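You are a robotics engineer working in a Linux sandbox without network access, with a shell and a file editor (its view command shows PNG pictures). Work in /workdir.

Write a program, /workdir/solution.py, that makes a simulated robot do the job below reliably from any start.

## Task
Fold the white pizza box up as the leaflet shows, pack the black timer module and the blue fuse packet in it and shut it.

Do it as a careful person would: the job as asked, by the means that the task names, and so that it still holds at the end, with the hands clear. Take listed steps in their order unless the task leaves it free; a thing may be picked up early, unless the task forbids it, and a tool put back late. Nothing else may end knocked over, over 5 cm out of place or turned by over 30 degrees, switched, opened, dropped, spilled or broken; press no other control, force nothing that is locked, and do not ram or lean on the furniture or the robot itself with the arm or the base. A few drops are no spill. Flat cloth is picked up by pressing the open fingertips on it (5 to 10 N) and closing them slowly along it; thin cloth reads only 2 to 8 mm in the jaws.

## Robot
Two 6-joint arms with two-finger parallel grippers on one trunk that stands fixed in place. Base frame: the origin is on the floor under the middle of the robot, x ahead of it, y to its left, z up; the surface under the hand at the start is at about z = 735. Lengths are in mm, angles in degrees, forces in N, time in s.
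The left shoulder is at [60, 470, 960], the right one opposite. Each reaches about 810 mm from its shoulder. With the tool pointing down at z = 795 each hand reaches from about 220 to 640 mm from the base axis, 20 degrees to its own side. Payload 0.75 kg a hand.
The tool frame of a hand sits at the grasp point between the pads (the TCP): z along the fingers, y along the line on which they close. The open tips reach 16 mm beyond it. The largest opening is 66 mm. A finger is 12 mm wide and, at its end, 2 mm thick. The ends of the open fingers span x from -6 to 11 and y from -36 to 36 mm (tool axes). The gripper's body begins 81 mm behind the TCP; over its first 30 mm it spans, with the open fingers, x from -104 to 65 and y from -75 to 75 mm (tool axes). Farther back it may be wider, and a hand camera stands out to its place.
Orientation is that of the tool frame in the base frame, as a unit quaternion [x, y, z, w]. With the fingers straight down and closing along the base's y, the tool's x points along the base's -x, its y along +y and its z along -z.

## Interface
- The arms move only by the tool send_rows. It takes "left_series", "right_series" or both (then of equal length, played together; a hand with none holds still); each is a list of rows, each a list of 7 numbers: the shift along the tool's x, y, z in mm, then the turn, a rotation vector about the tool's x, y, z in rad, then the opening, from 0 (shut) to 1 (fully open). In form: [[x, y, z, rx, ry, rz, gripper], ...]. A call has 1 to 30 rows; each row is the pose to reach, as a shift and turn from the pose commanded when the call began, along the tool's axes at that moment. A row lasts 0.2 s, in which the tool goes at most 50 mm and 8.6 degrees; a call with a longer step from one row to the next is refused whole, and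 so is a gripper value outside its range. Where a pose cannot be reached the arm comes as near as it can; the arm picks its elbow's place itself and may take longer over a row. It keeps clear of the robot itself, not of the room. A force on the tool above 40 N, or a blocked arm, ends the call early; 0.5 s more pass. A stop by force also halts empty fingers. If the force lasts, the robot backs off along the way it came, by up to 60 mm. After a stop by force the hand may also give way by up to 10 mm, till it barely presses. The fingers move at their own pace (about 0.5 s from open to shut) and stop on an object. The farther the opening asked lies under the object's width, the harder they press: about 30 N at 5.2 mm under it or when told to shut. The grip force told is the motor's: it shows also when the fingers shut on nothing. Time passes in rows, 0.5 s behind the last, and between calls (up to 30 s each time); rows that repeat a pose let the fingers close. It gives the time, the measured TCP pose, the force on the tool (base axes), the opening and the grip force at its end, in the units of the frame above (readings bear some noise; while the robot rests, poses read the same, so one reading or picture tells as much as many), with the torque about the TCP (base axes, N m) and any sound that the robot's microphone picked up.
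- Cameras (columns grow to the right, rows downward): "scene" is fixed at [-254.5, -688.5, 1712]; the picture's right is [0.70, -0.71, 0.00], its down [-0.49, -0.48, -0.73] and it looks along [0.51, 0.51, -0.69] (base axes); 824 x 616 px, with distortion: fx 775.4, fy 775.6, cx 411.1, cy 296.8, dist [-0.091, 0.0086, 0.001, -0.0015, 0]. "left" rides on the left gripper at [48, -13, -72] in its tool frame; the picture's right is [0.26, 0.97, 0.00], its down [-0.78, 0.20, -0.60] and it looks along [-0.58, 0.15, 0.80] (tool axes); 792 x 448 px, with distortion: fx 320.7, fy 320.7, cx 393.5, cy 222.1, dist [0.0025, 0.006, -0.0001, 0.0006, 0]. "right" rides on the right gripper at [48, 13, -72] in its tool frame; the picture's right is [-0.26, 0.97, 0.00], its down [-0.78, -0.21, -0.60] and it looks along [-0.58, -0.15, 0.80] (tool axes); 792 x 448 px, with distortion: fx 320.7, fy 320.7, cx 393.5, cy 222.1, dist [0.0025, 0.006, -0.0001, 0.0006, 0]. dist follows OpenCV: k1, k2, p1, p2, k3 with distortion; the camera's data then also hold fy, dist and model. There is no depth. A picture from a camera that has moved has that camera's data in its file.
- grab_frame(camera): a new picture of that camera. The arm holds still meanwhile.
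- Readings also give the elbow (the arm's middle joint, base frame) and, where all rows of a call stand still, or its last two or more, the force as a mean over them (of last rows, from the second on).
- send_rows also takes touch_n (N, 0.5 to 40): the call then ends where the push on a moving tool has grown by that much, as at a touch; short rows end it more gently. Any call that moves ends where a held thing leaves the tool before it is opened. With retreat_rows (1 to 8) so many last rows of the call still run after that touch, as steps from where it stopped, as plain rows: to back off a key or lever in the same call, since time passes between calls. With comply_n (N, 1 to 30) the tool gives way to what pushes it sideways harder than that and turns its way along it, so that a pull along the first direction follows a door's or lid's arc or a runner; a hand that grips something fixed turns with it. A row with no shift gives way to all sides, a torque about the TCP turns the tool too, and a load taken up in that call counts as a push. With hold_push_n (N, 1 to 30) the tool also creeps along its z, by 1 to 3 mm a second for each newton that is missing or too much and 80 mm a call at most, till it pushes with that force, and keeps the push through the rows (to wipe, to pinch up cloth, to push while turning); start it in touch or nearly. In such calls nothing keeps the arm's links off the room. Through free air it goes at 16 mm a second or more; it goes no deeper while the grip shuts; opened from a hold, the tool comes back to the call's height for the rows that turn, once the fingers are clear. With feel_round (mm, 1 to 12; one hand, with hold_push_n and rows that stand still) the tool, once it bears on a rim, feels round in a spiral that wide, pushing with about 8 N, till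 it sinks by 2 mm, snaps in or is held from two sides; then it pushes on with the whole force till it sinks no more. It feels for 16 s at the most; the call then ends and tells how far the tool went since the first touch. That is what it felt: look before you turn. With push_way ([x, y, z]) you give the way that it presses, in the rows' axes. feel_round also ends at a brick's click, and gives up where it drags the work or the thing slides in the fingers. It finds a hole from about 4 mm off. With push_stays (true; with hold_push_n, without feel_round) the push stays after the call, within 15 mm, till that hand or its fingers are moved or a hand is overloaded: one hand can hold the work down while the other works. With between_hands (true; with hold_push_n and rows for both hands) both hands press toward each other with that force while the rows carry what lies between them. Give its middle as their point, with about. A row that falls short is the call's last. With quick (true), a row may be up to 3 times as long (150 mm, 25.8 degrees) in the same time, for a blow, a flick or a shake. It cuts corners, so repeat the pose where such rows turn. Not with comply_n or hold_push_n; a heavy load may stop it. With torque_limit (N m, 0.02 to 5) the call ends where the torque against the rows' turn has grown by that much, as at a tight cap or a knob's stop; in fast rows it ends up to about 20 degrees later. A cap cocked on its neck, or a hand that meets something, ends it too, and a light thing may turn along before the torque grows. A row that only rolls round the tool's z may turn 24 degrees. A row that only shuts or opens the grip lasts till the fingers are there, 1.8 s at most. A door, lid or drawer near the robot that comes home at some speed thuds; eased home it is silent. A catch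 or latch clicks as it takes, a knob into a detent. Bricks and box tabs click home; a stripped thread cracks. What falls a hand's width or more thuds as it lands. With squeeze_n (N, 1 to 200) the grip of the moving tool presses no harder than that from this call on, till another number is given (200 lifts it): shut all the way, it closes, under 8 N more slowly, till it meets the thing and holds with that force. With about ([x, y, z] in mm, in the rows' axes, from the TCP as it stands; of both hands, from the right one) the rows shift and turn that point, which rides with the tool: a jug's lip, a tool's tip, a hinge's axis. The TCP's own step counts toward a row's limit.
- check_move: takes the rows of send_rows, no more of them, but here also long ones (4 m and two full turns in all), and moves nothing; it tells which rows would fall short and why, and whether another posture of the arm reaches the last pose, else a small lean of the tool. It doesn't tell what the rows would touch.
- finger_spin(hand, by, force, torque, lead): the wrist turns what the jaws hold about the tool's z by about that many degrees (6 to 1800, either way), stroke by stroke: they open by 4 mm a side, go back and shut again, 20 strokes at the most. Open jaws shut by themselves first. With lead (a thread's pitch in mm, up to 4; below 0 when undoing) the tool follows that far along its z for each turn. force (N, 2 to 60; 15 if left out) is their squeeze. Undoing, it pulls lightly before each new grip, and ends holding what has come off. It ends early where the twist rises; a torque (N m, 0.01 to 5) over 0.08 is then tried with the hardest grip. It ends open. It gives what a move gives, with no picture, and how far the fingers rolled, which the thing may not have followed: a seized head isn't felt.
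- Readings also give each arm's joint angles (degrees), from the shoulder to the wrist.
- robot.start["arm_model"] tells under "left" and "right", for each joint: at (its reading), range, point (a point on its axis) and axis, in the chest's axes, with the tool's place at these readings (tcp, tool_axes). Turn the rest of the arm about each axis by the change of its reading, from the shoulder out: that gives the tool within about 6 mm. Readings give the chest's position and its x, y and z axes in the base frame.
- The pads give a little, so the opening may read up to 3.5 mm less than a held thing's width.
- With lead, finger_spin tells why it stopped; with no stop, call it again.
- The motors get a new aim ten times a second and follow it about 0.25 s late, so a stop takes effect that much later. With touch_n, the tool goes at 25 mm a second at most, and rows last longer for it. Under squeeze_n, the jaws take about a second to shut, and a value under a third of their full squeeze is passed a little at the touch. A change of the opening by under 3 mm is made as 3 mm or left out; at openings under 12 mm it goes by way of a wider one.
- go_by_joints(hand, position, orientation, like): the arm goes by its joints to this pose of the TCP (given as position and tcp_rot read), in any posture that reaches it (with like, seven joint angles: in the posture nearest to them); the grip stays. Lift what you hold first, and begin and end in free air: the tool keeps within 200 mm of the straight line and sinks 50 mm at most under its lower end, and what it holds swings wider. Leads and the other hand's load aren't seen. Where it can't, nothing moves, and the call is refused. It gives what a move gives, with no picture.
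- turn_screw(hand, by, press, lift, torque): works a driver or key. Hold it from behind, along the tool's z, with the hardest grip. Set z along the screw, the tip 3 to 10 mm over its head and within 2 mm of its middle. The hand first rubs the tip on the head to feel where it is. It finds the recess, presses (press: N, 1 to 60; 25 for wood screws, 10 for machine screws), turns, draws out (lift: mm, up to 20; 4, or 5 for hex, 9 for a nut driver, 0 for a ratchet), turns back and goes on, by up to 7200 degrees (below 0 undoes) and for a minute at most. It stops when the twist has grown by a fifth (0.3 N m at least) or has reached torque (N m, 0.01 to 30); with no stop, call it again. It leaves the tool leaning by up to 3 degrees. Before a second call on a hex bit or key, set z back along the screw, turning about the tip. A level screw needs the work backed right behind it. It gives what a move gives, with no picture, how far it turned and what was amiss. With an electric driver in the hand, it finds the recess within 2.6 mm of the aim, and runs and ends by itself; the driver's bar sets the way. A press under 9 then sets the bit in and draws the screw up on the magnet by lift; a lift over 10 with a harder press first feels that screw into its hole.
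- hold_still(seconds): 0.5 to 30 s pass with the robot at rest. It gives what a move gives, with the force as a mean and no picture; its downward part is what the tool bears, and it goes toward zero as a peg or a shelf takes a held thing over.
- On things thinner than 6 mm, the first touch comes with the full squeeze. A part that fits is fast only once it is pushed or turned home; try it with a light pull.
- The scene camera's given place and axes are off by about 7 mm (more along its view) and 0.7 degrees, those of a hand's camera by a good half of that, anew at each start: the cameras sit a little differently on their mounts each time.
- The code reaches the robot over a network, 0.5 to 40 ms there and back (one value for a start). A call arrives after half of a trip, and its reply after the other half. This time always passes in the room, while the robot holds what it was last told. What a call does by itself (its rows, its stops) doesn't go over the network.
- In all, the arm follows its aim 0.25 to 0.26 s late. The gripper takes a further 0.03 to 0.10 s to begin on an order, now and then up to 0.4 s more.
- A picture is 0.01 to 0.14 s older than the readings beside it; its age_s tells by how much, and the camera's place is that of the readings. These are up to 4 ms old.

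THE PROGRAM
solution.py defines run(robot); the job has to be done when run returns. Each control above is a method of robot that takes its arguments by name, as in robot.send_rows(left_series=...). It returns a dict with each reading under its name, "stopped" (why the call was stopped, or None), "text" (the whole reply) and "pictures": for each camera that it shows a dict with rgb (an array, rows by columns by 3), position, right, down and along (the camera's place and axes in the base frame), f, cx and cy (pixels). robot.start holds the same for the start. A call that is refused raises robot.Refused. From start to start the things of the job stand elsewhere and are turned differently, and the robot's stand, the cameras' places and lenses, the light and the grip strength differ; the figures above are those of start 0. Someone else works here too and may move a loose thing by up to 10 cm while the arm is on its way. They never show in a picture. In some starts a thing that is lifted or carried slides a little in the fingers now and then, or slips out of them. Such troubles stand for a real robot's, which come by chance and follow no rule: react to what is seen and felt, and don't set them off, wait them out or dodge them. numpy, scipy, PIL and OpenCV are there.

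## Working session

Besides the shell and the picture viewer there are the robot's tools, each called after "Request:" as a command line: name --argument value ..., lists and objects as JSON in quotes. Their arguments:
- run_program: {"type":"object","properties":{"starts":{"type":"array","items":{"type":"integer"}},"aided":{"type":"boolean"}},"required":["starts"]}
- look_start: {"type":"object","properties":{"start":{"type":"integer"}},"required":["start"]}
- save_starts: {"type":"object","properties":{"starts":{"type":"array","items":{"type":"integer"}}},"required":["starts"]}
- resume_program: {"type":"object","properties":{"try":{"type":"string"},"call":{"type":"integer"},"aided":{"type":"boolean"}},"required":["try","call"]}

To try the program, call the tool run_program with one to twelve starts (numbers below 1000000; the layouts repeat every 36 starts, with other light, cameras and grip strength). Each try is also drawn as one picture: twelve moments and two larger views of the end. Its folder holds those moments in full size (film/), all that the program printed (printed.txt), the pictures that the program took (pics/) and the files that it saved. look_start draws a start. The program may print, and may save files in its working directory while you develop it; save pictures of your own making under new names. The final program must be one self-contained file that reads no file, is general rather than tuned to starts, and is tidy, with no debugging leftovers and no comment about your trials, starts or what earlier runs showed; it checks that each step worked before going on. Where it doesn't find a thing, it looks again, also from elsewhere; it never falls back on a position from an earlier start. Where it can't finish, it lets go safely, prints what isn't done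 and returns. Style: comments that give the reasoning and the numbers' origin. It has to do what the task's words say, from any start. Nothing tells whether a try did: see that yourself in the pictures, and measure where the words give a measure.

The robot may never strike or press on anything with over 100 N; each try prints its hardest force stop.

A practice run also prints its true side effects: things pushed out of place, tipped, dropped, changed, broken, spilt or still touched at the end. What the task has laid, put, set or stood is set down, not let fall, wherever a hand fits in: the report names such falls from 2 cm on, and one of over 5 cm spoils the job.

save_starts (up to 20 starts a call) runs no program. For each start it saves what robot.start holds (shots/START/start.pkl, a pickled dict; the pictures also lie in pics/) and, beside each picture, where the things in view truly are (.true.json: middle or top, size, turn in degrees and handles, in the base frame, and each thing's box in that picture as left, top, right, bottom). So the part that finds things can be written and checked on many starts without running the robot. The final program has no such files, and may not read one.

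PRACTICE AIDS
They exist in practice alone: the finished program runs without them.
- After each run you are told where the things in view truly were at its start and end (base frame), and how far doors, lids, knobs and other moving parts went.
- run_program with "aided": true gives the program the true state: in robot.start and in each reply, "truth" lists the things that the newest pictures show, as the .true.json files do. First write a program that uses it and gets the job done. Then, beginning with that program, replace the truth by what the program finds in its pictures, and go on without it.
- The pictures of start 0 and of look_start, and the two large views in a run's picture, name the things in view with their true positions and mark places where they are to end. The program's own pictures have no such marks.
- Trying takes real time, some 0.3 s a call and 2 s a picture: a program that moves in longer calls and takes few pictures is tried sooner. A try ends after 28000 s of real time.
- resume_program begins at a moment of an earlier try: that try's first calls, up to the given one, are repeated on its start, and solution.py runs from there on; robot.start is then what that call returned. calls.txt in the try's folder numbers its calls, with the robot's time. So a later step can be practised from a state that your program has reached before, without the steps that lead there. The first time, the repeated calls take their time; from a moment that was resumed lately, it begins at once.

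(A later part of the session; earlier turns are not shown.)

Request:
run_program --starts '[63,65,67,68,70,71,40,53,59,66,36,69]' --aided true

```text
start 63: the program ran to its end; ended at 1310 s after 564 calls; force stops 0; side effects: none; picture: runs/055_start63/film.png
truly, at the start (base frame, mm): white pizza box middle [411.0, 18.0, 736.0], turned 1.0 degrees; black timer module middle [358.0, -266.0, 752.0], turned -113.0 degrees; white pizza box inside top [411.0, 20.0, 738.0], turned 1.0 degrees; blue fuse packet middle [285.0, -234.0, 752.0], turned -113.0 degrees; small goods board middle [317.0, -248.0, 739.0], turned -113.0 degrees; white pizza box left side middle [298.0, 15.0, 736.0], turned to 0.0 degrees (shut 90.0, open 0.0); white pizza box left back ear middle [296.0, 98.0, 736.0], turned to 0.0 degrees (shut 90.0, open 0.0); white pizza box inner wall middle [414.0, -114.0, 736.0], turned to 0.0 degrees (shut 90.0, open 0.0); white pizza box left front ear middle [300.0, -70.0, 736.0], turned to -0.0 degrees (shut 90.0, open 0.0); white pizza box back wall middle [409.0, 101.0, 736.0], turned to -0.0 degrees (shut 90.0, open 0.0); white pizza box left lid wing middle [304.0, 180.0, 736.0], turned to 0.0 degrees (shut 90.0, open 0.0); white pizza box wall top middle [414.0, -90.0, 736.0], turned to -0.0 degrees (shut 90.0, open 0.0); white pizza box front wall middle [413.0, -65.0, 736.0], turned to -0.0 degrees (shut 90.0, open 0.0); yellow towel middle [559.0, -437.0, 759.0], its own corners [[577.0, -353.0, 738.0], [633.0, -443.0, 740.0], [591.0, -587.0, 748.0], [582.0, -372.0, 775.0]], 24% lying open; white pizza box lid middle [407.0, 179.0, 736.0], turned to -0.0 degrees (shut 90.0, open 0.0); white pizza box right side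 middle [524.0, 21.0, 736.0], turned to 0.0 degrees (shut 90.0, open 0.0)
truly, at the end (base frame, mm): white pizza box middle [381.0, -35.0, 736.0], turned 0.0 degrees; white pizza box inside top [381.0, -34.0, 738.0], turned 0.0 degrees; white pizza box wall top middle [381.0, -94.0, 780.0], turned to 83.1 degrees (shut 90.0, open 0.0); white pizza box lid middle [381.0, -28.0, 776.0], turned to 96.0 degrees (shut 90.0, open 0.0); white pizza box inner wall middle [381.0, -90.0, 759.0], turned to 95.9 degrees (shut 90.0, open 0.0); white pizza box front wall middle [381.0, -97.0, 758.0], turned to 89.4 degrees (shut 90.0, open 0.0); white pizza box lid flap middle [381.0, -86.0, 756.0], turned to 83.5 degrees (shut 90.0, open 0.0); white pizza box left lid wing middle [296.0, -30.0, 761.0], turned to 99.7 degrees (shut 90.0, open 0.0); white pizza box left side middle [290.0, -36.0, 758.0], turned to 91.2 degrees (shut 90.0, open 0.0); white pizza box right lid wing middle [466.0, -30.0, 760.0], turned to 97.5 degrees (shut 90.0, open 0.0); white pizza box right side middle [472.0, -35.0, 758.0], turned to 89.7 degrees (shut 90.0, open 0.0); white pizza box back wall middle [380.0, 27.0, 758.0], turned to 87.3 degrees (shut 90.0, open 0.0); small goods board middle [317.0, -248.0, 739.0], turned -113.0 degrees; box leaflet middle [728.0, -65.0, 868.0], turned -103.0 degrees
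truly, parts that move: white pizza box left side turns from 90 (shut) to 0 (open) degrees: 0 at the start, 0 to 138.8 on the way, 91.2 at the end; white pizza box left back ear turns from 90 (shut) to 0 (open) degrees: 0 at the start, -9.8 to 152.9 on the way, 89.4 at the end; white pizza box inner wall turns from 90 (shut) to 0 (open) degrees: 0 at the start, 0 to 110.3 on the way, 95.9 at the end; white pizza box left front ear turns from 90 (shut) to 0 (open) degrees: -0 at the start, -9.9 to 146.1 on the way, 89.6 at the end; white pizza box back wall turns from 90 (shut) to 0 (open) degrees: -0 at the start, -1.1 to 90.6 on the way, 87.3 at the end; white pizza box left lid wing turns from 90 (shut) to 0 (open) degrees: 0 at the start, 0 to 169.1 on the way, 99.7 at the end; white pizza box wall top turns from 90 (shut) to 0 (open) degrees: -0 at the start, -0.1 to 83.2 on the way, 83.1 at the end; white pizza box front wall turns from 90 (shut) to 0 (open) degrees: -0 at the start, -0.1 to 91.3 on the way, 89.4 at the end

start 65: the program ran to its end; ended at 1567 s after 681 calls; force stops 0; side effects: none; picture: runs/055_start65/film.png
truly, at the start (base frame, mm): white pizza box middle [463.0, 22.0, 736.0], turned -4.0 degrees; black timer module middle [440.0, -312.0, 752.0], turned 148.0 degrees; white pizza box inside top [463.0, 23.0, 738.0], turned -4.0 degrees; blue fuse packet middle [483.0, -244.0, 752.0], turned 148.0 degrees; white pizza box left side middle [350.0, 29.0, 736.0], turned to -0.0 degrees (shut 90.0, open 0.0); small goods board middle [464.0, -274.0, 739.0], turned 148.0 degrees; white pizza box left back ear middle [355.0, 111.0, 736.0], turned to 0.0 degrees (shut 90.0, open 0.0); white pizza box left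 front ear middle [345.0, -56.0, 736.0], turned to -0.0 degrees (shut 90.0, open 0.0); white pizza box back wall middle [468.0, 105.0, 736.0], turned to -0.0 degrees (shut 90.0, open 0.0); white pizza box left lid wing middle [370.0, 192.0, 736.0], turned to 0.0 degrees (shut 90.0, open 0.0); white pizza box front wall middle [458.0, -61.0, 736.0], turned to -0.0 degrees (shut 90.0, open 0.0); white pizza box lid middle [473.0, 183.0, 736.0], turned to -0.0 degrees (shut 90.0, open 0.0); white pizza box wall top middle [456.0, -86.0, 736.0], turned to -0.0 degrees (shut 90.0, open 0.0); white pizza box inner wall middle [455.0, -111.0, 736.0], turned to 0.0 degrees (shut 90.0, open 0.0); white pizza box lid flap middle [477.0, 256.0, 736.0], turned to 0.0 degrees (shut 90.0, open 0.0); white pizza box right side middle [576.0, 15.0, 736.0], turned to 0.0 degrees (shut 90.0, open 0.0)
truly, at the end (base frame, mm): white pizza box inside top [441.0, 44.0, 738.0], turned -11.0 degrees; white pizza box lid middle [442.0, 49.0, 776.0], turned to 96.0 degrees (shut 90.0, open 0.0); white pizza box left back ear middle [385.0, 112.0, 758.0], turned to 89.3 degrees (shut 90.0, open 0.0); white pizza box back wall middle [452.0, 104.0, 758.0], turned to 87.3 degrees (shut 90.0, open 0.0); white pizza box left lid wing middle [358.0, 63.0, 760.0], turned to 98.8 degrees (shut 90.0, open 0.0); white pizza box left side middle [350.0, 59.0, 758.0], turned to 89.8 degrees (shut 90.0, open 0.0); white pizza box wall top middle [430.0, -16.0, 780.0], turned to 88.8 degrees (shut 90.0, open 0.0); white pizza box lid flap middle [431.0, -7.0, 756.0], turned to 83.4 degrees (shut 90.0, open 0.0); white pizza box inner wall middle [430.0, -12.0, 759.0], turned to 90.3 degrees (shut 90.0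, open 0.0); white pizza box right lid wing middle [526.0, 31.0, 760.0], turned to 91.2 degrees (shut 90.0, open 0.0); white pizza box front wall middle [429.0, -19.0, 758.0], turned to 89.3 degrees (shut 90.0, open 0.0); white pizza box right side middle [530.0, 25.0, 758.0], turned to 89.8 degrees (shut 90.0, open 0.0); small goods board middle [458.0, -279.0, 739.0], turned 152.0 degrees
truly, parts that move: white pizza box left side turns from 90 (shut) to 0 (open) degrees: -0 at the start, -0 to 138.2 on the way, 89.8 at the end; white pizza box left back ear turns from 90 (shut) to 0 (open) degrees: 0 at the start, -8.9 to 151.7 on the way, 89.3 at the end; white pizza box left front ear turns from 90 (shut) to 0 (open) degrees: -0 at the start, -8.9 to 146.1 on the way, 89.5 at the end; white pizza box back wall turns from 90 (shut) to 0 (open) degrees: -0 at the start, -4.6 to 90.6 on the way, 87.3 at the end; white pizza box left lid wing turns from 90 (shut) to 0 (open) degrees: 0 at the start, 0 to 168.2 on the way, 98.8 at the end; white pizza box front wall turns from 90 (shut) to 0 (open) degrees: -0 at the start, -9.1 to 91.1 on the way, 89.3 at the end; white pizza box lid turns from 90 (shut) to 0 (open) degrees: -0 at the start, -0 to 96 on the way, 96 at the end; white pizza box wall top turns from 90 (shut) to 0 (open) degrees: -0 at the start, -0 to 89 on the way, 88.8 at the end

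start 67: the program ran to its end; ended at 1379 s after 598 calls; force stops 0; side effects: none; picture: runs/055_start67/film.png
truly, at the start (base frame, mm): white pizza box middle [384.0, 119.0, 736.0], turned -26.0 degrees; black timer module middle [339.0, -286.0, 752.0], turned -175.0 degrees; white pizza box inside top [385.0, 121.0, 738.0], turned -26.0 degrees; blue fuse packet middle [333.0, -206.0, 752.0], turned -175.0 degrees; white pizza box back wall middle [421.0, 194.0, 736.0], turned to -0.0 degrees (shut 90.0, open 0.0); white pizza box lid middle [455.0, 264.0, 736.0], turned to -0.0 degrees (shut 90.0, open 0.0); white pizza box left back ear middle [319.0, 243.0, 736.0], turned to 0.0 degrees (shut 90.0, open 0.0); white pizza box left side middle [282.0, 169.0, 736.0], turned to 0.0 degrees (shut 90.0, open 0.0); white pizza box right back ear middle [522.0, 144.0, 736.0], turned to 0.0 degrees (shut 90.0, open 0.0); white pizza box left lid wing middle [364.0, 312.0, 736.0], turned to 0.0 degrees (shut 90.0, open 0.0); white pizza box right side middle [486.0, 70.0, 736.0], turned to 0.0 degrees (shut 90.0, open 0.0); white pizza box front wall middle [348.0, 45.0, 736.0], turned to -0.0 degrees (shut 90.0, open 0.0); white pizza box right lid wing middle [548.0, 222.0, 736.0], turned to 0.0 degrees (shut 90.0, open 0.0); white pizza box lid flap middle [487.0, 330.0, 736.0], turned to 0.0 degrees (shut 90.0, open 0.0); white pizza box wall top middle [337.0, 22.0, 736.0], turned to -0.0 degrees (shut 90.0, open 0.0); white pizza box left front ear middle [245.0, 92.0, 736.0], turned to -0.0 degrees (shut 90.0, open 0.0)
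truly, at the end (base frame, mm): white pizza box inside top [389.0, -38.0, 738.0], turned -1.0 degrees; white pizza box wall top middle [388.0, -98.0, 780.0], turned to 88.1 degrees (shut 90.0, open 0.0); white pizza box front wall middle [388.0, -101.0, 758.0], turned to 89.3 degrees (shut 90.0, open 0.0); white pizza box inner wall middle [388.0, -94.0, 759.0], turned to 91.0 degrees (shut 90.0, open 0.0); white pizza box lid flap middle [388.0, -89.0, 756.0], turned to 83.4 degrees (shut 90.0, open 0.0); white pizza box lid middle [389.0, -32.0, 776.0], turned to 96.0 degrees (shut 90.0, open 0.0); white pizza box left lid wing middle [304.0, -33.0, 760.0], turned to 94.9 degrees (shut 90.0, open 0.0); white pizza box left side middle [298.0, -38.0, 758.0], turned to 91.4 degrees (shut 90.0, open 0.0); small goods board middle [335.0, -241.0, 739.0], turned -175.0 degrees; white pizza box right lid wing middle [477.0, -35.0, 760.0], turned to 88.8 degrees (shut 90.0, open 0.0); white pizza box right side middle [481.0, -41.0, 758.0], turned to 89.7 degrees (shut 90.0, open 0.0); white pizza box back wall middle [390.0, 23.0, 758.0], turned to 87.3 degrees (shut 90.0, open 0.0); yellow towel middle [559.0, -387.0, 759.0], its own corners [[577.0, -303.0, 738.0], [633.0, -393.0, 740.0], [591.0, -537.0, 748.0], [582.0, -322.0, 775.0]], 24% lying open; box leaflet middle [711.0, 106.0, 868.0], turned -89.0 degrees
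truly, parts that move: white pizza box back wall turns from 90 (shut) to 0 (open) degrees: -0 at the start, -3 to 90.6 on the way, 87.3 at the end; white pizza box lid turns from 90 (shut) to 0 (open) degrees: -0 at the start, -0.1 to 96 on the way, 96 at the end; white pizza box left back ear turns from 90 (shut) to 0 (open) degrees: 0 at the start, -11 to 153 on the way, 89.4 at the end; white pizza box left side turns from 90 (shut) to 0 (open) degrees: 0 at the start, 0 to 139.2 on the way, 91.4 at the end; white pizza box right back ear turns from 90 (shut) to 0 (open) degrees: 0 at the start, -10.1 to 149.7 on the way, 89.3 at the end; white pizza box left lid wing turns from 90 (shut) to 0 (open) degrees: 0 at the start, 0 to 163 on the way, 94.9 at the end; white pizza box right side turns from 90 (shut) to 0 (open) degrees: 0 at the start, 0 to 139.2 on the way, 89.7 at the end; white pizza box front wall turns from 90 (shut) to 0 (open) degrees: -0 at the start, -1.3 to 91.2 on the way, 89.3 at the end

start 68: the program ran to its end; ended at 1243 s after 535 calls; force stops 0; side effects: none; picture: runs/055_start68/film.png
truly, at the start (base frame, mm): white pizza box middle [398.0, 32.0, 736.0], turned 19.0 degrees; black timer module middle [391.0, -266.0, 752.0], turned 103.0 degrees; white pizza box inside top [397.0, 33.0, 738.0], turned 19.0 degrees; blue fuse packet middle [469.0, -247.0, 752.0], turned 103.0 degrees; small goods board middle [435.0, -255.0, 739.0], turned 103.0 degrees; white pizza box back wall middle [370.0, 110.0, 736.0], turned to -0.0 degrees (shut 90.0, open 0.0); white pizza box left side middle [291.0, -5.0, 736.0], turned to 0.0 degrees (shut 90.0, open 0.0); white pizza box left back ear middle [264.0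, 73.0, 736.0], turned to 0.0 degrees (shut 90.0, open 0.0); white pizza box front wall middle [425.0, -47.0, 736.0], turned to -0.0 degrees (shut 90.0, open 0.0); white pizza box left front ear middle [319.0, -86.0, 736.0], turned to -0.0 degrees (shut 90.0, open 0.0); white pizza box wall top middle [433.0, -70.0, 736.0], turned to -0.0 degrees (shut 90.0, open 0.0); yellow towel middle [609.0, -437.0, 759.0], its own corners [[627.0, -353.0, 738.0], [683.0, -443.0, 740.0], [641.0, -587.0, 748.0], [632.0, -372.0, 775.0]], 24% lying open; white pizza box lid middle [345.0, 184.0, 736.0], turned to -0.0 degrees (shut 90.0, open 0.0); white pizza box right side middle [505.0, 69.0, 736.0], turned to 0.0 degrees (shut 90.0, open 0.0); white pizza box inner wall middle [441.0, -93.0, 736.0], turned to -0.0 degrees (shut 90.0, open 0.0); white pizza box left lid wing middle [247.0, 153.0, 736.0], turned to 0.0 degrees (shut 90.0, open 0.0)
truly, at the end (base frame, mm): white pizza box middle [366.0, -23.0, 736.0], turned -2.0 degrees; white pizza box inside top [366.0, -21.0, 738.0], turned -2.0 degrees; white pizza box wall top middle [365.0, -82.0, 780.0], turned to 79.9 degrees (shut 90.0, open 0.0); white pizza box back wall middle [368.0, 39.0, 758.0], turned to 87.4 degrees (shut 90.0, open 0.0); white pizza box front wall middle [364.0, -85.0, 758.0], turned to 89.4 degrees (shut 90.0, open 0.0); white pizza box inner wall middle [365.0, -78.0, 760.0], turned to 99.0 degrees (shut 90.0, open 0.0); white pizza box lid middle [366.0, -16.0, 776.0], turned to 95.9 degrees (shut 90.0, open 0.0); white pizza box lid flap middle [365.0, -73.0, 756.0], turned to 83.6 degrees (shut 90.0, open 0.0); white pizza box left lid wing middle [281.0, -16.0, 760.0], turned to 95.0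 degrees (shut 90.0, open 0.0); white pizza box left side middle [275.0, -21.0, 758.0], turned to 91.2 degrees (shut 90.0, open 0.0); white pizza box right lid wing middle [451.0, -20.0, 760.0], turned to 97.5 degrees (shut 90.0, open 0.0); white pizza box right side middle [458.0, -26.0, 758.0], turned to 89.7 degrees (shut 90.0, open 0.0); small goods board middle [435.0, -255.0, 739.0], turned 103.0 degrees
truly, parts that move: white pizza box back wall turns from 90 (shut) to 0 (open) degrees: -0 at the start, -1.5 to 90.6 on the way, 87.4 at the end; white pizza box left side turns from 90 (shut) to 0 (open) degrees: 0 at the start, 0 to 141.9 on the way, 91.2 at the end; white pizza box left back ear turns from 90 (shut) to 0 (open) degrees: 0 at the start, -16.5 to 151.9 on the way, 90 at the end; white pizza box front wall turns from 90 (shut) to 0 (open) degrees: -0 at the start, -0.1 to 91.5 on the way, 89.4 at the end; white pizza box left front ear turns from 90 (shut) to 0 (open) degrees: -0 at the start, -16.6 to 146.3 on the way, 89.6 at the end; white pizza box wall top turns from 90 (shut) to 0 (open) degrees: -0 at the start, -0.1 to 80 on the way, 79.9 at the end; white pizza box lid turns from 90 (shut) to 0 (open) degrees: -0 at the start, -0.1 to 95.9 on the way, 95.9 at the end; white pizza box right side turns from 90 (shut) to 0 (open) degrees: 0 at the start, 0 to 139.3 on the way, 89.7 at the end

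start 70: the program ran to its end; ended at 1474 s after 611 calls; force stops 0; side effects: none; picture: runs/055_start70/film.png
truly, at the start (base frame, mm): white pizza box middle [447.0, 37.0, 736.0], turned -2.0 degrees; black timer module middle [436.0, -314.0, 752.0], turned -176.0 degrees; white pizza box inside top [447.0, 39.0, 738.0], turned -2.0 degrees; blue fuse packet middle [431.0, -235.0, 752.0], turned -176.0 degrees; white pizza box left side middle [334.0, 41.0, 736.0], turned to 0.0 degrees (shut 90.0, open 0.0); white pizza box left back ear middle [337.0, 124.0, 736.0], turned to 0.0 degrees (shut 90.0, open 0.0); white pizza box left front ear middle [331.0, -44.0, 736.0], turned to -0.0 degrees (shut 90.0, open 0.0); small goods board middle [433.0, -270.0, 739.0], turned -176.0 degrees; white pizza box back wall middle [450.0, 120.0, 736.0], turned to -0.0 degrees (shut 90.0, open 0.0); white pizza box front wall middle [444.0, -46.0, 736.0], turned to -0.0 degrees (shut 90.0, open 0.0); white pizza box wall top middle [443.0, -71.0, 736.0], turned to -0.0 degrees (shut 90.0, open 0.0); white pizza box left lid wing middle [350.0, 205.0, 736.0], turned to 0.0 degrees (shut 90.0, open 0.0); white pizza box inner wall middle [442.0, -95.0, 736.0], turned to 0.0 degrees (shut 90.0, open 0.0); white pizza box lid middle [453.0, 198.0, 736.0], turned to -0.0 degrees (shut 90.0, open 0.0); white pizza box right side middle [560.0, 33.0, 736.0], turned to 0.0 degrees (shut 90.0, open 0.0); white pizza box right back ear middle [563.0, 116.0, 736.0], turned to 0.0 degrees (shut 90.0, open 0.0)
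truly, at the end (base frame, mm): white pizza box middle [424.0, -71.0, 736.0], turned 26.0 degrees; white pizza box inside top [423.0, -69.0, 738.0], turned 26.0 degrees; white pizza box wall top middle [449.0, -124.0, 779.0], turned to 91.1 degrees (shut 90.0, open 0.0); white pizza box left lid wing middle [345.0, -103.0, 761.0], turned to 98.2 degrees (shut 90.0, open 0.0); white pizza box lid middle [421.0, -65.0, 777.0], turned to 95.0 degrees (shut 90.0, open 0.0); white pizza box left side middle [341.0, -110.0, 758.0], turned to 89.7 degrees (shut 90.0, open 0.0); white pizza box left back ear middle [338.0, -47.0, 758.0], turned to 89.3 degrees (shut 90.0, open 0.0); white pizza box lid flap middle [445.0, -116.0, 758.0], turned to 84.5 degrees (shut 90.0, open 0.0); white pizza box inner wall middle [447.0, -120.0, 758.0], turned to 87.9 degrees (shut 90.0, open 0.0); white pizza box front wall middle [450.0, -127.0, 758.0], turned to 89.3 degrees (shut 90.0, open 0.0); white pizza box back wall middle [397.0, -14.0, 758.0], turned to 87.3 degrees (shut 90.0, open 0.0); white pizza box right lid wing middle [499.0, -29.0, 761.0], turned to 95.4 degrees (shut 90.0, open 0.0); white pizza box right side middle [506.0, -31.0, 758.0], turned to 89.7 degrees (shut 90.0, open 0.0); small goods board middle [433.0, -269.0, 739.0], turned -176.0 degrees
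truly, parts that move: white pizza box left side turns from 90 (shut) to 0 (open) degrees: 0 at the start, 0 to 139.5 on the way, 89.7 at the end; white pizza box left back ear turns from 90 (shut) to 0 (open) degrees: 0 at the start, -11.2 to 153.7 on the way, 89.3 at the end; white pizza box left front ear turns from 90 (shut) to 0 (open) degrees: -0 at the start, -11.2 to 145.6 on the way, 89.5 at the end; white pizza box back wall turns from 90 (shut) to 0 (open) degrees: -0 at the start, -2.3 to 90.6 on the way, 87.3 at the end; white pizza box front wall turns from 90 (shut) to 0 (open) degrees: -0 at the start, -1.7 to 91.2 on the way, 89.3 at the end; white pizza box wall top turns from 90 (shut) to 0 (open) degrees: -0 at the start, -0 to 92 on the way, 91.1 at the end; white pizza box left lid wing turns from 90 (shut) to 0 (open) degrees: 0 at the start, 0 to 165.8 on the way, 98.2 at the end; white pizza box inner wall turns from 90 (shut) to 0 (open) degrees: 0 at the start, 0 to 109.9 on the way, 87.9 at the end

start 71: the program ran to its end; ended at 1328 s after 583 calls; force stops 0; side effects: none; picture: runs/055_start71/film.png
truly, at the start (base frame, mm): white pizza box middle [453.0, 4.0, 736.0], turned 4.0 degrees; black timer module middle [319.0, -232.0, 752.0], turned 78.0 degrees; white pizza box inside top [453.0, 6.0, 738.0], turned 4.0 degrees; blue fuse packet middle [397.0, -248.0, 752.0], turned 78.0 degrees; white pizza box left back ear middle [335.0, 78.0, 736.0], turned to 0.0 degrees (shut 90.0, open 0.0); white pizza box left lid wing middle [339.0, 160.0, 736.0], turned to 0.0 degrees (shut 90.0, open 0.0); small goods board middle [363.0, -241.0, 739.0], turned 78.0 degrees; white pizza box left side middle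 [340.0, -4.0, 736.0], turned to 0.0 degrees (shut 90.0, open 0.0); white pizza box back wall middle [447.0, 87.0, 736.0], turned to -0.0 degrees (shut 90.0, open 0.0); white pizza box lid middle [442.0, 165.0, 736.0], turned to -0.0 degrees (shut 90.0, open 0.0); white pizza box left front ear middle [346.0, -89.0, 736.0], turned to -0.0 degrees (shut 90.0, open 0.0); white pizza box lid flap middle [436.0, 238.0, 736.0], turned to 0.0 degrees (shut 90.0, open 0.0); white pizza box inner wall middle [462.0, -128.0, 736.0], turned to 0.0 degrees (shut 90.0, open 0.0); white pizza box front wall middle [459.0, -79.0, 736.0], turned to -0.0 degrees (shut 90.0, open 0.0); white pizza box wall top middle [461.0, -104.0, 736.0], turned to -0.0 degrees (shut 90.0, open 0.0); white pizza box right back ear middle [560.0, 94.0, 736.0], turned to 0.0 degrees (shut 90.0, open 0.0)
truly, at the end (base frame, mm): white pizza box middle [375.0, -69.0, 736.0], turned 0.0 degrees; white pizza box inside top [375.0, -67.0, 738.0], turned 0.0 degrees; white pizza box wall top middle [375.0, -127.0, 780.0], turned to 79.8 degrees (shut 90.0, open 0.0); white pizza box left front ear middle [311.0, -127.0, 758.0], turned to 89.6 degrees (shut 90.0, open 0.0); white pizza box lid middle [375.0, -62.0, 776.0], turned to 96.0 degrees (shut 90.0, open 0.0); white pizza box left lid wing middle [289.0, -63.0, 760.0], turned to 92.2 degrees (shut 90.0, open 0.0); white pizza box left side middle [284.0, -68.0, 758.0], turned to 90.7 degrees (shut 90.0, open 0.0); white pizza box inner wall middle [375.0, -123.0, 760.0], turned to 99.1 degrees (shut 90.0, open 0.0); white pizza box front wall middle [375.0, -130.0, 758.0], turned to 89.4 degrees (shut 90.0, open 0.0); white pizza box lid flap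 middle [375.0, -119.0, 756.0], turned to 83.5 degrees (shut 90.0, open 0.0); white pizza box left back ear middle [309.0, -10.0, 758.0], turned to 89.4 degrees (shut 90.0, open 0.0); white pizza box back wall middle [376.0, -6.0, 758.0], turned to 87.3 degrees (shut 90.0, open 0.0); small goods board middle [363.0, -241.0, 739.0], turned 79.0 degrees; white pizza box right side middle [467.0, -69.0, 758.0], turned to 90.2 degrees (shut 90.0, open 0.0)
truly, parts that move: white pizza box left back ear turns from 90 (shut) to 0 (open) degrees: 0 at the start, -9.9 to 151.9 on the way, 89.4 at the end; white pizza box left lid wing turns from 90 (shut) to 0 (open) degrees: 0 at the start, 0 to 159 on the way, 92.2 at the end; white pizza box left side turns from 90 (shut) to 0 (open) degrees: 0 at the start, 0 to 139 on the way, 90.7 at the end; white pizza box back wall turns from 90 (shut) to 0 (open) degrees: -0 at the start, -2.3 to 90.6 on the way, 87.3 at the end; white pizza box lid turns from 90 (shut) to 0 (open) degrees: -0 at the start, -0.2 to 96 on the way, 96 at the end; white pizza box left front ear turns from 90 (shut) to 0 (open) degrees: -0 at the start, -9.9 to 147.2 on the way, 89.6 at the end; white pizza box lid flap turns from 90 (shut) to 0 (open) degrees: 0 at the start, -0.1 to 97.1 on the way, 83.5 at the end; white pizza box inner wall turns from 90 (shut) to 0 (open) degrees: 0 at the start, 0 to 121 on the way, 99.1 at the end

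start 40: the program ran to its end; ended at 1233 s after 548 calls; force stops 0; side effects: none; picture: runs/055_start40/film.png
truly, at the start (base frame, mm): white pizza box middle [447.0, 57.0, 736.0], turned 179.0 degrees; white pizza box inside top [447.0, 55.0, 738.0], turned 179.0 degrees; blue fuse packet middle [433.0, -285.0, 752.0], turned 92.0 degrees; white pizza box right side middle [334.0, 58.0, 736.0], turned to 0.0 degrees (shut 90.0, open 0.0); small goods board middle [398.0, -286.0, 739.0], turned 92.0 degrees; white pizza box right back ear middle [333.0, -24.0, 736.0], turned to 0.0 degrees (shut 90.0, open 0.0); white pizza box right front ear middle [336.0, 144.0, 736.0], turned to -0.0 degrees (shut 90.0, open 0.0); white pizza box back wall middle [446.0, -27.0, 736.0], turned to -0.0 degrees (shut 90.0, open 0.0); yellow towel middle [609.0, -437.0, 759.0], its own corners [[627.0, -353.0, 738.0], [683.0, -443.0, 740.0], [641.0, -587.0, 748.0], [632.0, -372.0, 775.0]], 24% lying open; white pizza box front wall middle [449.0, 140.0, 736.0], turned to -0.0 degrees (shut 90.0, open 0.0); white pizza box wall top middle [449.0, 165.0, 736.0], turned to -0.0 degrees (shut 90.0, open 0.0); white pizza box right lid wing middle [342.0, -105.0, 736.0], turned to 0.0 degrees (shut 90.0, open 0.0); white pizza box inner wall middle [449.0, 189.0, 736.0], turned to 0.0 degrees (shut 90.0, open 0.0); white pizza box lid flap middle [444.0, -178.0, 736.0], turned to 0.0 degrees (shut 90.0, open 0.0); white pizza box lid middle [445.0, -105.0, 736.0], turned to -0.0 degrees (shut 90.0, open 0.0); white pizza box left side middle [560.0, 55.0, 736.0], turned to 0.0 degrees (shut 90.0, open 0.0)
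truly, at the end (base frame, mm): white pizza box inside top [353.0, -58.0, 738.0], turned 21.0 degrees; white pizza box wall top middle [375.0, -114.0, 780.0], turned to 85.3 degrees (shut 90.0, open 0.0); white pizza box lid middle [351.0, -53.0, 776.0], turned to 95.9 degrees (shut 90.0, open 0.0); white pizza box inner wall middle [373.0, -110.0, 759.0], turned to 93.8 degrees (shut 90.0, open 0.0); white pizza box front wall middle [376.0, -117.0, 758.0], turned to 89.3 degrees (shut 90.0, open 0.0); white pizza box lid flap middle [372.0, -106.0, 756.0], turned to 83.6 degrees (shut 90.0, open 0.0); white pizza box left lid wing middle [273.0, -85.0, 760.0], turned to 97.1 degrees (shut 90.0, open 0.0); white pizza box left side middle [268.0, -92.0, 758.0], turned to 89.7 degrees (shut 90.0, open 0.0); white pizza box back wall middle [332.0, -1.0, 758.0], turned to 87.4 degrees (shut 90.0, open 0.0); white pizza box right lid wing middle [431.0, -24.0, 760.0], turned to 98.2 degrees (shut 90.0, open 0.0); white pizza box right side middle [440.0, -27.0, 758.0], turned to 89.7 degrees (shut 90.0, open 0.0); small goods board middle [398.0, -286.0, 739.0], turned 92.0 degrees; yellow towel middle [609.0, -437.0, 759.0], its own corners [[627.0, -353.0, 738.0], [683.0, -443.0, 740.0], [641.0, -587.0, 748.0], [632.0, -372.0, 775.0]], 24% lying open
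truly, parts that move: white pizza box right side turns from 90 (shut) to 0 (open) degrees: 0 at the start, 0 to 139.5 on the way, 89.7 at the end; white pizza box right back ear turns from 90 (shut) to 0 (open) degrees: 0 at the start, -11.2 to 153.5 on the way, 89.9 at the end; white pizza box right front ear turns from 90 (shut) to 0 (open) degrees: -0 at the start, -11.3 to 146.2 on the way, 89.5 at the end; white pizza box back wall turns from 90 (shut) to 0 (open) degrees: -0 at the start, -2.2 to 90.6 on the way, 87.4 at the end; white pizza box front wall turns from 90 (shut) to 0 (open) degrees: -0 at the start, -0.8 to 91.6 on the way, 89.3 at the end; white pizza box wall top turns from 90 (shut) to 0 (open) degrees: -0 at the start, -0 to 85.3 on the way, 85.3 at the end; white pizza box right lid wing turns from 90 (shut) to 0 (open) degrees: 0 at the start, 0 to 166.4 on the way, 98.2 at the end; white pizza box inner wall turns from 90 (shut) to 0 (open) degrees: 0 at the start, 0 to 105.4 on the way, 93.8 at the end

start 53: the program ran to its end; ended at 1650 s after 745 calls; force stops 0; side effects: none; picture: runs/055_start53/film.png
truly, at the start (base frame, mm): white pizza box middle [475.0, 30.0, 736.0], turned -2.0 degrees; black timer module middle [545.0, -227.0, 752.0], turned -19.0 degrees; white pizza box inside top [475.0, 32.0, 738.0], turned -2.0 degrees; blue fuse packet middle [519.0, -303.0, 752.0], turned -19.0 degrees; small goods board middle [531.0, -270.0, 739.0], turned -19.0 degrees; white pizza box inner wall middle [472.0, -102.0, 736.0], turned to 0.0 degrees (shut 90.0, open 0.0); white pizza box left side middle [362.0, 33.0, 736.0], turned to 0.0 degrees (shut 90.0, open 0.0); white pizza box left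 back ear middle [365.0, 116.0, 736.0], turned to 0.0 degrees (shut 90.0, open 0.0); white pizza box wall top middle [472.0, -78.0, 736.0], turned to -0.0 degrees (shut 90.0, open 0.0); white pizza box left front ear middle [360.0, -52.0, 736.0], turned to -0.0 degrees (shut 90.0, open 0.0); white pizza box front wall middle [473.0, -53.0, 736.0], turned to -0.0 degrees (shut 90.0, open 0.0); white pizza box left lid wing middle [377.0, 197.0, 736.0], turned to 0.0 degrees (shut 90.0, open 0.0); white pizza box back wall middle [478.0, 114.0, 736.0], turned to -0.0 degrees (shut 90.0, open 0.0); white pizza box right front ear middle [586.0, -58.0, 736.0], turned to -0.0 degrees (shut 90.0, open 0.0); white pizza box lid middle [480.0, 191.0, 736.0], turned to -0.0 degrees (shut 90.0, open 0.0); yellow towel middle [709.0, -437.0, 759.0], its own corners [[727.0, -353.0, 738.0], [783.0, -443.0, 740.0], [741.0, -587.0, 748.0], [732.0, -372.0, 775.0]], 24% lying open
truly, at the end (base frame, mm): white pizza box middle [456.0, -40.0, 736.0], turned -2.0 degrees; white pizza box inside top [456.0, -39.0, 738.0], turned -2.0 degrees; white pizza box wall top middle [454.0, -99.0, 780.0], turned to 79.7 degrees (shut 90.0, open 0.0); white pizza box inner wall middle [454.0, -95.0, 760.0], turned to 99.2 degrees (shut 90.0, open 0.0); white pizza box front wall middle [454.0, -102.0, 758.0], turned to 89.4 degrees (shut 90.0, open 0.0); white pizza box lid middle [456.0, -33.0, 776.0], turned to 96.0 degrees (shut 90.0, open 0.0); white pizza box lid flap middle [454.0, -91.0, 756.0], turned to 83.5 degrees (shut 90.0, open 0.0); white pizza box left lid wing middle [370.0, -33.0, 760.0], turned to 94.1 degrees (shut 90.0, open 0.0); white pizza box left side middle [364.0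, -38.0, 758.0], turned to 89.7 degrees (shut 90.0, open 0.0); white pizza box right lid wing middle [543.0, -38.0, 760.0], turned to 89.9 degrees (shut 90.0, open 0.0); white pizza box right side middle [547.0, -43.0, 758.0], turned to 89.7 degrees (shut 90.0, open 0.0); white pizza box back wall middle [458.0, 22.0, 758.0], turned to 87.3 degrees (shut 90.0, open 0.0); small goods board middle [529.0, -274.0, 739.0], turned -17.0 degrees
truly, parts that move: white pizza box inner wall turns from 90 (shut) to 0 (open) degrees: 0 at the start, 0 to 120.7 on the way, 99.2 at the end; white pizza box left side turns from 90 (shut) to 0 (open) degrees: 0 at the start, 0 to 139.2 on the way, 89.7 at the end; white pizza box left back ear turns from 90 (shut) to 0 (open) degrees: 0 at the start, -10.6 to 153.2 on the way, 89.7 at the end; white pizza box wall top turns from 90 (shut) to 0 (open) degrees: -0 at the start, -0 to 80 on the way, 79.7 at the end; white pizza box left front ear turns from 90 (shut) to 0 (open) degrees: -0 at the start, -10.6 to 145.8 on the way, 89.5 at the end; white pizza box front wall turns from 90 (shut) to 0 (open) degrees: -0 at the start, -2.2 to 91.7 on the way, 89.4 at the end; white pizza box left lid wing turns from 90 (shut) to 0 (open) degrees: 0 at the start, 0 to 162.4 on the way, 94.1 at the end; white pizza box back wall turns from 90 (shut) to 0 (open) degrees: -0 at the start, -1.4 to 90.6 on the way, 87.3 at the end

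start 59: the program ran to its end; ended at 1445 s after 632 calls; force stops 0; side effects: none; picture: runs/055_start59/film.png
truly, at the start (base frame, mm): white pizza box middle [312.0, 29.0, 736.0], turned -6.0 degrees; black timer module middle [283.0, -278.0, 752.0], turned 109.0 degrees; white pizza box inside top [312.0, 31.0, 738.0], turned -6.0 degrees; blue fuse packet middle [359.0, -251.0, 752.0], turned 109.0 degrees; small goods board middle [326.0, -263.0, 739.0], turned 109.0 degrees; white pizza box right side middle [424.0, 17.0, 736.0], turned to 0.0 degrees (shut 90.0, open 0.0); white pizza box front wall middle [303.0, -54.0, 736.0], turned to -0.0 degrees (shut 90.0, open 0.0); white pizza box right front ear middle [416.0, -68.0, 736.0], turned to -0.0 degrees (shut 90.0, open 0.0); white pizza box wall top middle [301.0, -79.0, 736.0], turned to -0.0 degrees (shut 90.0, open 0.0); white pizza box back wall middle [320.0, 112.0, 736.0], turned to -0.0 degrees (shut 90.0, open 0.0); white pizza box right back ear middle [433.0, 100.0, 736.0], turned to 0.0 degrees (shut 90.0, open 0.0); white pizza box inner wall middle [298.0, -103.0, 736.0], turned to 0.0 degrees (shut 90.0, open 0.0); white pizza box left side middle [199.0, 40.0, 736.0], turned to -0.0 degrees (shut 90.0, open 0.0); yellow towel middle [559.0, -387.0, 759.0], its own corners [[577.0, -303.0, 738.0], [633.0, -393.0, 740.0], [591.0, -537.0, 748.0], [582.0, -322.0, 775.0]], 24% lying open; white pizza box left front ear middle [191.0, -45.0, 736.0], turned to -0.0 degrees (shut 90.0, open 0.0); white pizza box lid middle [328.0, 189.0, 736.0], turned to -0.0 degrees (shut 90.0, open 0.0)
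truly, at the end (base frame, mm): white pizza box middle [318.0, -82.0, 736.0], turned 0.0 degrees; white pizza box inside top [318.0, -80.0, 738.0], turned 0.0 degrees; white pizza box wall top middle [318.0, -141.0, 780.0], turned to 83.3 degrees (shut 90.0, open 0.0); white pizza box left front ear middle [254.0, -141.0, 758.0], turned to 89.5 degrees (shut 90.0, open 0.0); white pizza box left lid wing middle [234.0, -77.0, 760.0], turned to 98.5 degrees (shut 90.0, open 0.0); white pizza box lid middle [318.0, -75.0, 776.0], turned to 96.0 degrees (shut 90.0, open 0.0); white pizza box left side middle [227.0, -82.0, 758.0], turned to 89.8 degrees (shut 90.0, open 0.0); white pizza box inner wall middle [318.0, -137.0, 759.0], turned to 95.7 degrees (shut 90.0, open 0.0); white pizza box front wall middle [318.0, -144.0, 758.0], turned to 89.3 degrees (shut 90.0, open 0.0); white pizza box lid flap middle [318.0, -132.0, 756.0], turned to 83.5 degrees (shut 90.0, open 0.0); white pizza box left back ear middle [251.0, -24.0, 758.0], turned to 89.7 degrees (shut 90.0, open 0.0); white pizza box back wall middle [318.0, -19.0, 758.0], turned to 87.4 degrees (shut 90.0, open 0.0); white pizza box right side middle [410.0, -82.0, 758.0], turned to 89.7 degrees (shut 90.0, open 0.0); small goods board middle [326.0, -263.0, 739.0], turned 109.0 degrees
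truly, parts that move: white pizza box right side turns from 90 (shut) to 0 (open) degrees: 0 at the start, 0 to 138.8 on the way, 89.7 at the end; white pizza box front wall turns from 90 (shut) to 0 (open) degrees: -0 at the start, -0.2 to 91.4 on the way, 89.3 at the end; white pizza box right front ear turns from 90 (shut) to 0 (open) degrees: -0 at the start, -10.1 to 146.1 on the way, 89.5 at the end; white pizza box wall top turns from 90 (shut) to 0 (open) degrees: -0 at the start, -0.1 to 83.5 on the way, 83.3 at the end; white pizza box back wall turns from 90 (shut) to 0 (open) degrees: -0 at the start, -2.5 to 90.6 on the way, 87.4 at the end; white pizza box right back ear turns from 90 (shut) to 0 (open) degrees: 0 at the start, -10.1 to 152.2 on the way, 89.4 at the end; white pizza box inner wall turns from 90 (shut) to 0 (open) degrees: 0 at the start, 0 to 121.3 on the way, 95.7 at the end; white pizza box left side turns from 90 (shut) to 0 (open) degrees: -0 at the start, -0 to 143 on the way, 89.8 at the end

start 66: the program ran to its end; ended at 1691 s after 708 calls; force stops 1, the hardest at 42 N; side effects: none; picture: runs/055_start66/film.png
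truly, at the start (base frame, mm): white pizza box middle [446.0, -4.0, 736.0], turned 38.0 degrees; black timer module middle [353.0, -299.0, 752.0], turned 153.0 degrees; white pizza box inside top [445.0, -2.0, 738.0], turned 38.0 degrees; blue fuse packet middle [390.0, -228.0, 752.0], turned 153.0 degrees; white pizza box back wall middle [396.0, 62.0, 736.0], turned to -0.0 degrees (shut 90.0, open 0.0); white pizza box lid middle [348.0, 124.0, 736.0], turned to -0.0 degrees (shut 90.0, open 0.0); white pizza box right back ear middle [486.0, 131.0, 736.0], turned to 0.0 degrees (shut 90.0, open 0.0); white pizza box right lid wing middle [428.0, 189.0, 736.0], turned to 0.0 degrees (shut 90.0, open 0.0); white pizza box right side middle [536.0, 65.0, 736.0], turned to 0.0 degrees (shut 90.0, open 0.0); white pizza box lid flap middle [303.0, 183.0, 736.0], turned to -0.0 degrees (shut 90.0, open 0.0); white pizza box left back ear middle [307.0, -7.0, 736.0], turned to 0.0 degrees (shut 90.0, open 0.0); white pizza box left lid wing middle [265.0, 64.0, 736.0], turned to 0.0 degrees (shut 90.0, open 0.0); white pizza box left side middle [357.0, -73.0, 736.0], turned to 0.0 degrees (shut 90.0, open 0.0); white pizza box front wall middle [497.0, -70.0, 736.0], turned to -0.0 degrees (shut 90.0, open 0.0); white pizza box right front ear middle [588.0, -3.0, 736.0], turned to -0.0 degrees (shut 90.0, open 0.0); white pizza box wall top middle [512.0, -89.0, 736.0], turned to -0.0 degrees (shut 90.0, open 0.0)
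truly, at the end (base frame, mm): white pizza box inside top [384.0, 0.0, 738.0], turned 0.0 degrees; white pizza box wall top middle [384.0, -60.0, 780.0], turned to 90.4 degrees (shut 90.0, open 0.0); white pizza box back wall middle [385.0, 61.0, 758.0], turned to 87.3 degrees (shut 90.0, open 0.0); white pizza box lid middle [384.0, 5.0, 776.0], turned to 96.0 degrees (shut 90.0, open 0.0); white pizza box front wall middle [384.0, -64.0, 758.0], turned to 89.3 degrees (shut 90.0, open 0.0); white pizza box inner wall middle [384.0, -57.0, 758.0], turned to 88.7 degrees (shut 90.0, open 0.0); white pizza box lid flap middle [384.0, -52.0, 756.0], turned to 83.5 degrees (shut 90.0, open 0.0); white pizza box left lid wing middle [300.0, 4.0, 760.0], turned to 99.2 degrees (shut 90.0, open 0.0); white pizza box left side middle [293.0, -1.0, 758.0], turned to 89.7 degrees (shut 90.0, open 0.0); white pizza box right lid wing middle [470.0, 3.0, 760.0], turned to 95.8 degrees (shut 90.0, open 0.0); small goods board middle [373.0, -259.0, 739.0], turned 153.0 degrees; white pizza box right side middle [476.0, -2.0, 758.0], turned to 90.3 degrees (shut 90.0, open 0.0); box leaflet middle [741.0, 128.0, 868.0], turned -77.0 degrees
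truly, parts that move: white pizza box back wall turns from 90 (shut) to 0 (open) degrees: -0 at the start, -5 to 90.9 on the way, 87.3 at the end; white pizza box lid turns from 90 (shut) to 0 (open) degrees: -0 at the start, -0.2 to 96 on the way, 96 at the end; white pizza box right back ear turns from 90 (shut) to 0 (open) degrees: 0 at the start, -23.2 to 152.8 on the way, 89.4 at the end; white pizza box right lid wing turns from 90 (shut) to 0 (open) degrees: 0 at the start, 0 to 163.5 on the way, 95.8 at the end; white pizza box right side turns from 90 (shut) to 0 (open) degrees: 0 at the start, 0 to 144.3 on the way, 90.3 at the end; white pizza box lid flap turns from 90 (shut) to 0 (open) degrees: -0 at the start, -0 to 95.6 on the way, 83.5 at the end; white pizza box left back ear turns from 90 (shut) to 0 (open) degrees: 0 at the start, -8.5 to 151.9 on the way, 89.3 at the end; white pizza box left lid wing turns from 90 (shut) to 0 (open) degrees: 0 at the start, 0 to 168.6 on the way, 99.2 at the end

start 36: the program ran to its end; ended at 1442 s after 627 calls; force stops 0; side effects: none; picture: runs/055_start36/film.png
truly, at the start (base frame, mm): white pizza box middle [403.0, -40.0, 736.0], turned -6.0 degrees; black timer module middle [387.0, -299.0, 752.0], turned -108.0 degrees; white pizza box inside top [403.0, -38.0, 738.0], turned -6.0 degrees; blue fuse packet middle [311.0, -273.0, 752.0], turned -108.0 degrees; small goods board middle [345.0, -284.0, 739.0], turned -108.0 degrees; white pizza box left back ear middle [300.0, 55.0, 736.0], turned to 0.0 degrees (shut 90.0, open 0.0); white pizza box back wall middle [413.0, 43.0, 736.0], turned to -0.0 degrees (shut 90.0, open 0.0); white pizza box left side middle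 [291.0, -27.0, 736.0], turned to 0.0 degrees (shut 90.0, open 0.0); white pizza box left lid wing middle [320.0, 135.0, 736.0], turned to 0.0 degrees (shut 90.0, open 0.0); white pizza box lid middle [421.0, 121.0, 736.0], turned to -0.0 degrees (shut 90.0, open 0.0); white pizza box inner wall middle [388.0, -171.0, 736.0], turned to 0.0 degrees (shut 90.0, open 0.0); white pizza box left front ear middle [281.0, -112.0, 736.0], turned to -0.0 degrees (shut 90.0, open 0.0); white pizza box lid flap middle [430.0, 194.0, 736.0], turned to 0.0 degrees (shut 90.0, open 0.0); white pizza box front wall middle [394.0, -122.0, 736.0], turned to -0.0 degrees (shut 90.0, open 0.0); white pizza box right back ear middle [525.0, 30.0, 736.0], turned to 0.0 degrees (shut 90.0, open 0.0); white pizza box right lid wing middle [524.0, 112.0, 736.0], turned to 0.0 degrees (shut 90.0, open 0.0)
truly, at the end (base frame, mm): white pizza box inside top [363.0, -39.0, 738.0], turned -1.0 degrees; white pizza box wall top middle [362.0, -99.0, 780.0], turned to 82.0 degrees (shut 90.0, open 0.0); white pizza box inner wall middle [362.0, -95.0, 759.0], turned to 97.0 degrees (shut 90.0, open 0.0); white pizza box front wall middle [362.0, -103.0, 758.0], turned to 89.4 degrees (shut 90.0, open 0.0); white pizza box lid middle [364.0, -34.0, 776.0], turned to 95.9 degrees (shut 90.0, open 0.0); white pizza box lid flap middle [362.0, -91.0, 756.0], turned to 83.6 degrees (shut 90.0, open 0.0); white pizza box left lid wing middle [278.0, -34.0, 760.0], turned to 95.5 degrees (shut 90.0, open 0.0); white pizza box left side middle [272.0, -39.0, 758.0], turned to 90.2 degrees (shut 90.0, open 0.0); white pizza box right lid wing middle [448.0, -37.0, 760.0], turned to 97.3 degrees (shut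 90.0, open 0.0); white pizza box right side middle [455.0, -43.0, 758.0], turned to 89.7 degrees (shut 90.0, open 0.0); white pizza box back wall middle [365.0, 22.0, 758.0], turned to 87.4 degrees (shut 90.0, open 0.0); small goods board middle [345.0, -284.0, 739.0], turned -108.0 degrees; box leaflet middle [708.0, -21.0, 868.0], turned -94.0 degrees; yellow towel middle [559.0, -437.0, 759.0], its own corners [[577.0, -353.0, 738.0], [633.0, -443.0, 740.0], [591.0, -587.0, 748.0], [582.0, -372.0, 775.0]], 24% lying open
truly, parts that move: white pizza box left back ear turns from 90 (shut) to 0 (open) degrees: 0 at the start, -9.4 to 152.6 on the way, 89.9 at the end; white pizza box back wall turns from 90 (shut) to 0 (open) degrees: -0 at the start, -1.4 to 90.6 on the way, 87.4 at the end; white pizza box left side turns from 90 (shut) to 0 (open) degrees: 0 at the start, 0 to 138.4 on the way, 90.2 at the end; white pizza box left lid wing turns from 90 (shut) to 0 (open) degrees: 0 at the start, 0 to 161.5 on the way, 95.5 at the end; white pizza box lid turns from 90 (shut) to 0 (open) degrees: -0 at the start, -0.2 to 95.9 on the way, 95.9 at the end; white pizza box inner wall turns from 90 (shut) to 0 (open) degrees: 0 at the start, 0 to 121.2 on the way, 97 at the end; white pizza box left front ear turns from 90 (shut) to 0 (open) degrees: -0 at the start, -9.4 to 145.1 on the way, 89.6 at the end; white pizza box lid flap turns from 90 (shut) to 0 (open) degrees: 0 at the start, 0 to 97 on the way, 83.6 at the end

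start 69: the program ran to its end; ended at 1305 s after 562 calls; force stops 1, the hardest at 41 N; side effects: none; picture: runs/055_start69/film.png
truly, at the start (base frame, mm): white pizza box middle [401.0, 39.0, 736.0], turned -3.0 degrees; black timer module middle [427.0, -329.0, 752.0], turned -172.0 degrees; white pizza box inside top [401.0, 41.0, 738.0], turned -3.0 degrees; blue fuse packet middle [416.0, -250.0, 752.0], turned -172.0 degrees; white pizza box left side middle [288.0, 46.0, 736.0], turned to 0.0 degrees (shut 90.0, open 0.0); small goods board middle [421.0, -284.0, 739.0], turned -172.0 degrees; white pizza box front wall middle [396.0, -44.0, 736.0], turned to -0.0 degrees (shut 90.0, open 0.0); white pizza box left front ear middle [283.0, -39.0, 736.0], turned to -0.0 degrees (shut 90.0, open 0.0); white pizza box wall top middle [394.0, -69.0, 736.0], turned to -0.0 degrees (shut 90.0, open 0.0); white pizza box back wall middle [405.0, 122.0, 736.0], turned to -0.0 degrees (shut 90.0, open 0.0); white pizza box left back ear middle [293.0, 128.0, 736.0], turned to 0.0 degrees (shut 90.0, open 0.0); white pizza box inner wall middle [393.0, -93.0, 736.0], turned to 0.0 degrees (shut 90.0, open 0.0); white pizza box right side middle [514.0, 32.0, 736.0], turned to 0.0 degrees (shut 90.0, open 0.0); white pizza box right front ear middle [508.0, -53.0, 736.0], turned to -0.0 degrees (shut 90.0, open 0.0); white pizza box lid middle [410.0, 200.0, 736.0], turned to -0.0 degrees (shut 90.0, open 0.0); white pizza box left lid wing middle [308.0, 209.0, 736.0], turned to 0.0 degrees (shut 90.0, open 0.0)
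truly, at the end (base frame, mm): white pizza box middle [380.0, 39.0, 736.0], turned 151.0 degrees; white pizza box inside top [379.0, 38.0, 738.0], turned 151.0 degrees; white pizza box wall top middle [409.0, 90.0, 780.0], turned to 88.0 degrees (shut 90.0, open 0.0); white pizza box lid middle [376.0, 33.0, 776.0], turned to 95.9 degrees (shut 90.0, open 0.0); white pizza box right lid wing middle [302.0, 77.0, 760.0], turned to 91.9 degrees (shut 90.0, open 0.0); white pizza box inner wall middle [407.0, 87.0, 759.0], turned to 91.1 degrees (shut 90.0, open 0.0); white pizza box front wall middle [410.0, 93.0, 758.0], turned to 89.3 degrees (shut 90.0, open 0.0); white pizza box right side middle [300.0, 84.0, 758.0], turned to 89.7 degrees (shut 90.0, open 0.0); white pizza box lid flap middle [404.0, 83.0, 756.0], turned to 83.6 degrees (shut 90.0, open 0.0); white pizza box right back ear middle [293.0, 21.0, 758.0], turned to 89.6 degrees (shut 90.0, open 0.0); white pizza box back wall middle [349.0, -15.0, 758.0], turned to 87.4 degrees (shut 90.0, open 0.0); white pizza box left lid wing middle [451.0, -6.0, 761.0], turned to 100.6 degrees (shut 90.0, open 0.0); white pizza box left side middle [460.0, -6.0, 758.0], turned to 89.7 degrees (shut 90.0, open 0.0); small goods board middle [421.0, -284.0, 739.0], turned -172.0 degrees
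truly, parts that move: white pizza box left side turns from 90 (shut) to 0 (open) degrees: 0 at the start, 0 to 140.3 on the way, 89.7 at the end; white pizza box front wall turns from 90 (shut) to 0 (open) degrees: -0 at the start, -0.2 to 91.1 on the way, 89.3 at the end; white pizza box left front ear turns from 90 (shut) to 0 (open) degrees: -0 at the start, -13.2 to 145.7 on the way, 89.5 at the end; white pizza box wall top turns from 90 (shut) to 0 (open) degrees: -0 at the start, -0 to 88 on the way, 88 at the end; white pizza box back wall turns from 90 (shut) to 0 (open) degrees: -0 at the start, -2.9 to 90.6 on the way, 87.4 at the end; white pizza box left back ear turns from 90 (shut) to 0 (open) degrees: 0 at the start, -13.2 to 152.5 on the way, 89.6 at the end; white pizza box inner wall turns from 90 (shut) to 0 (open) degrees: 0 at the start, 0 to 110 on the way, 91.1 at the end; white pizza box right side turns from 90 (shut) to 0 (open) degrees: 0 at the start, 0 to 144.1 on the way, 89.7 at the end
```

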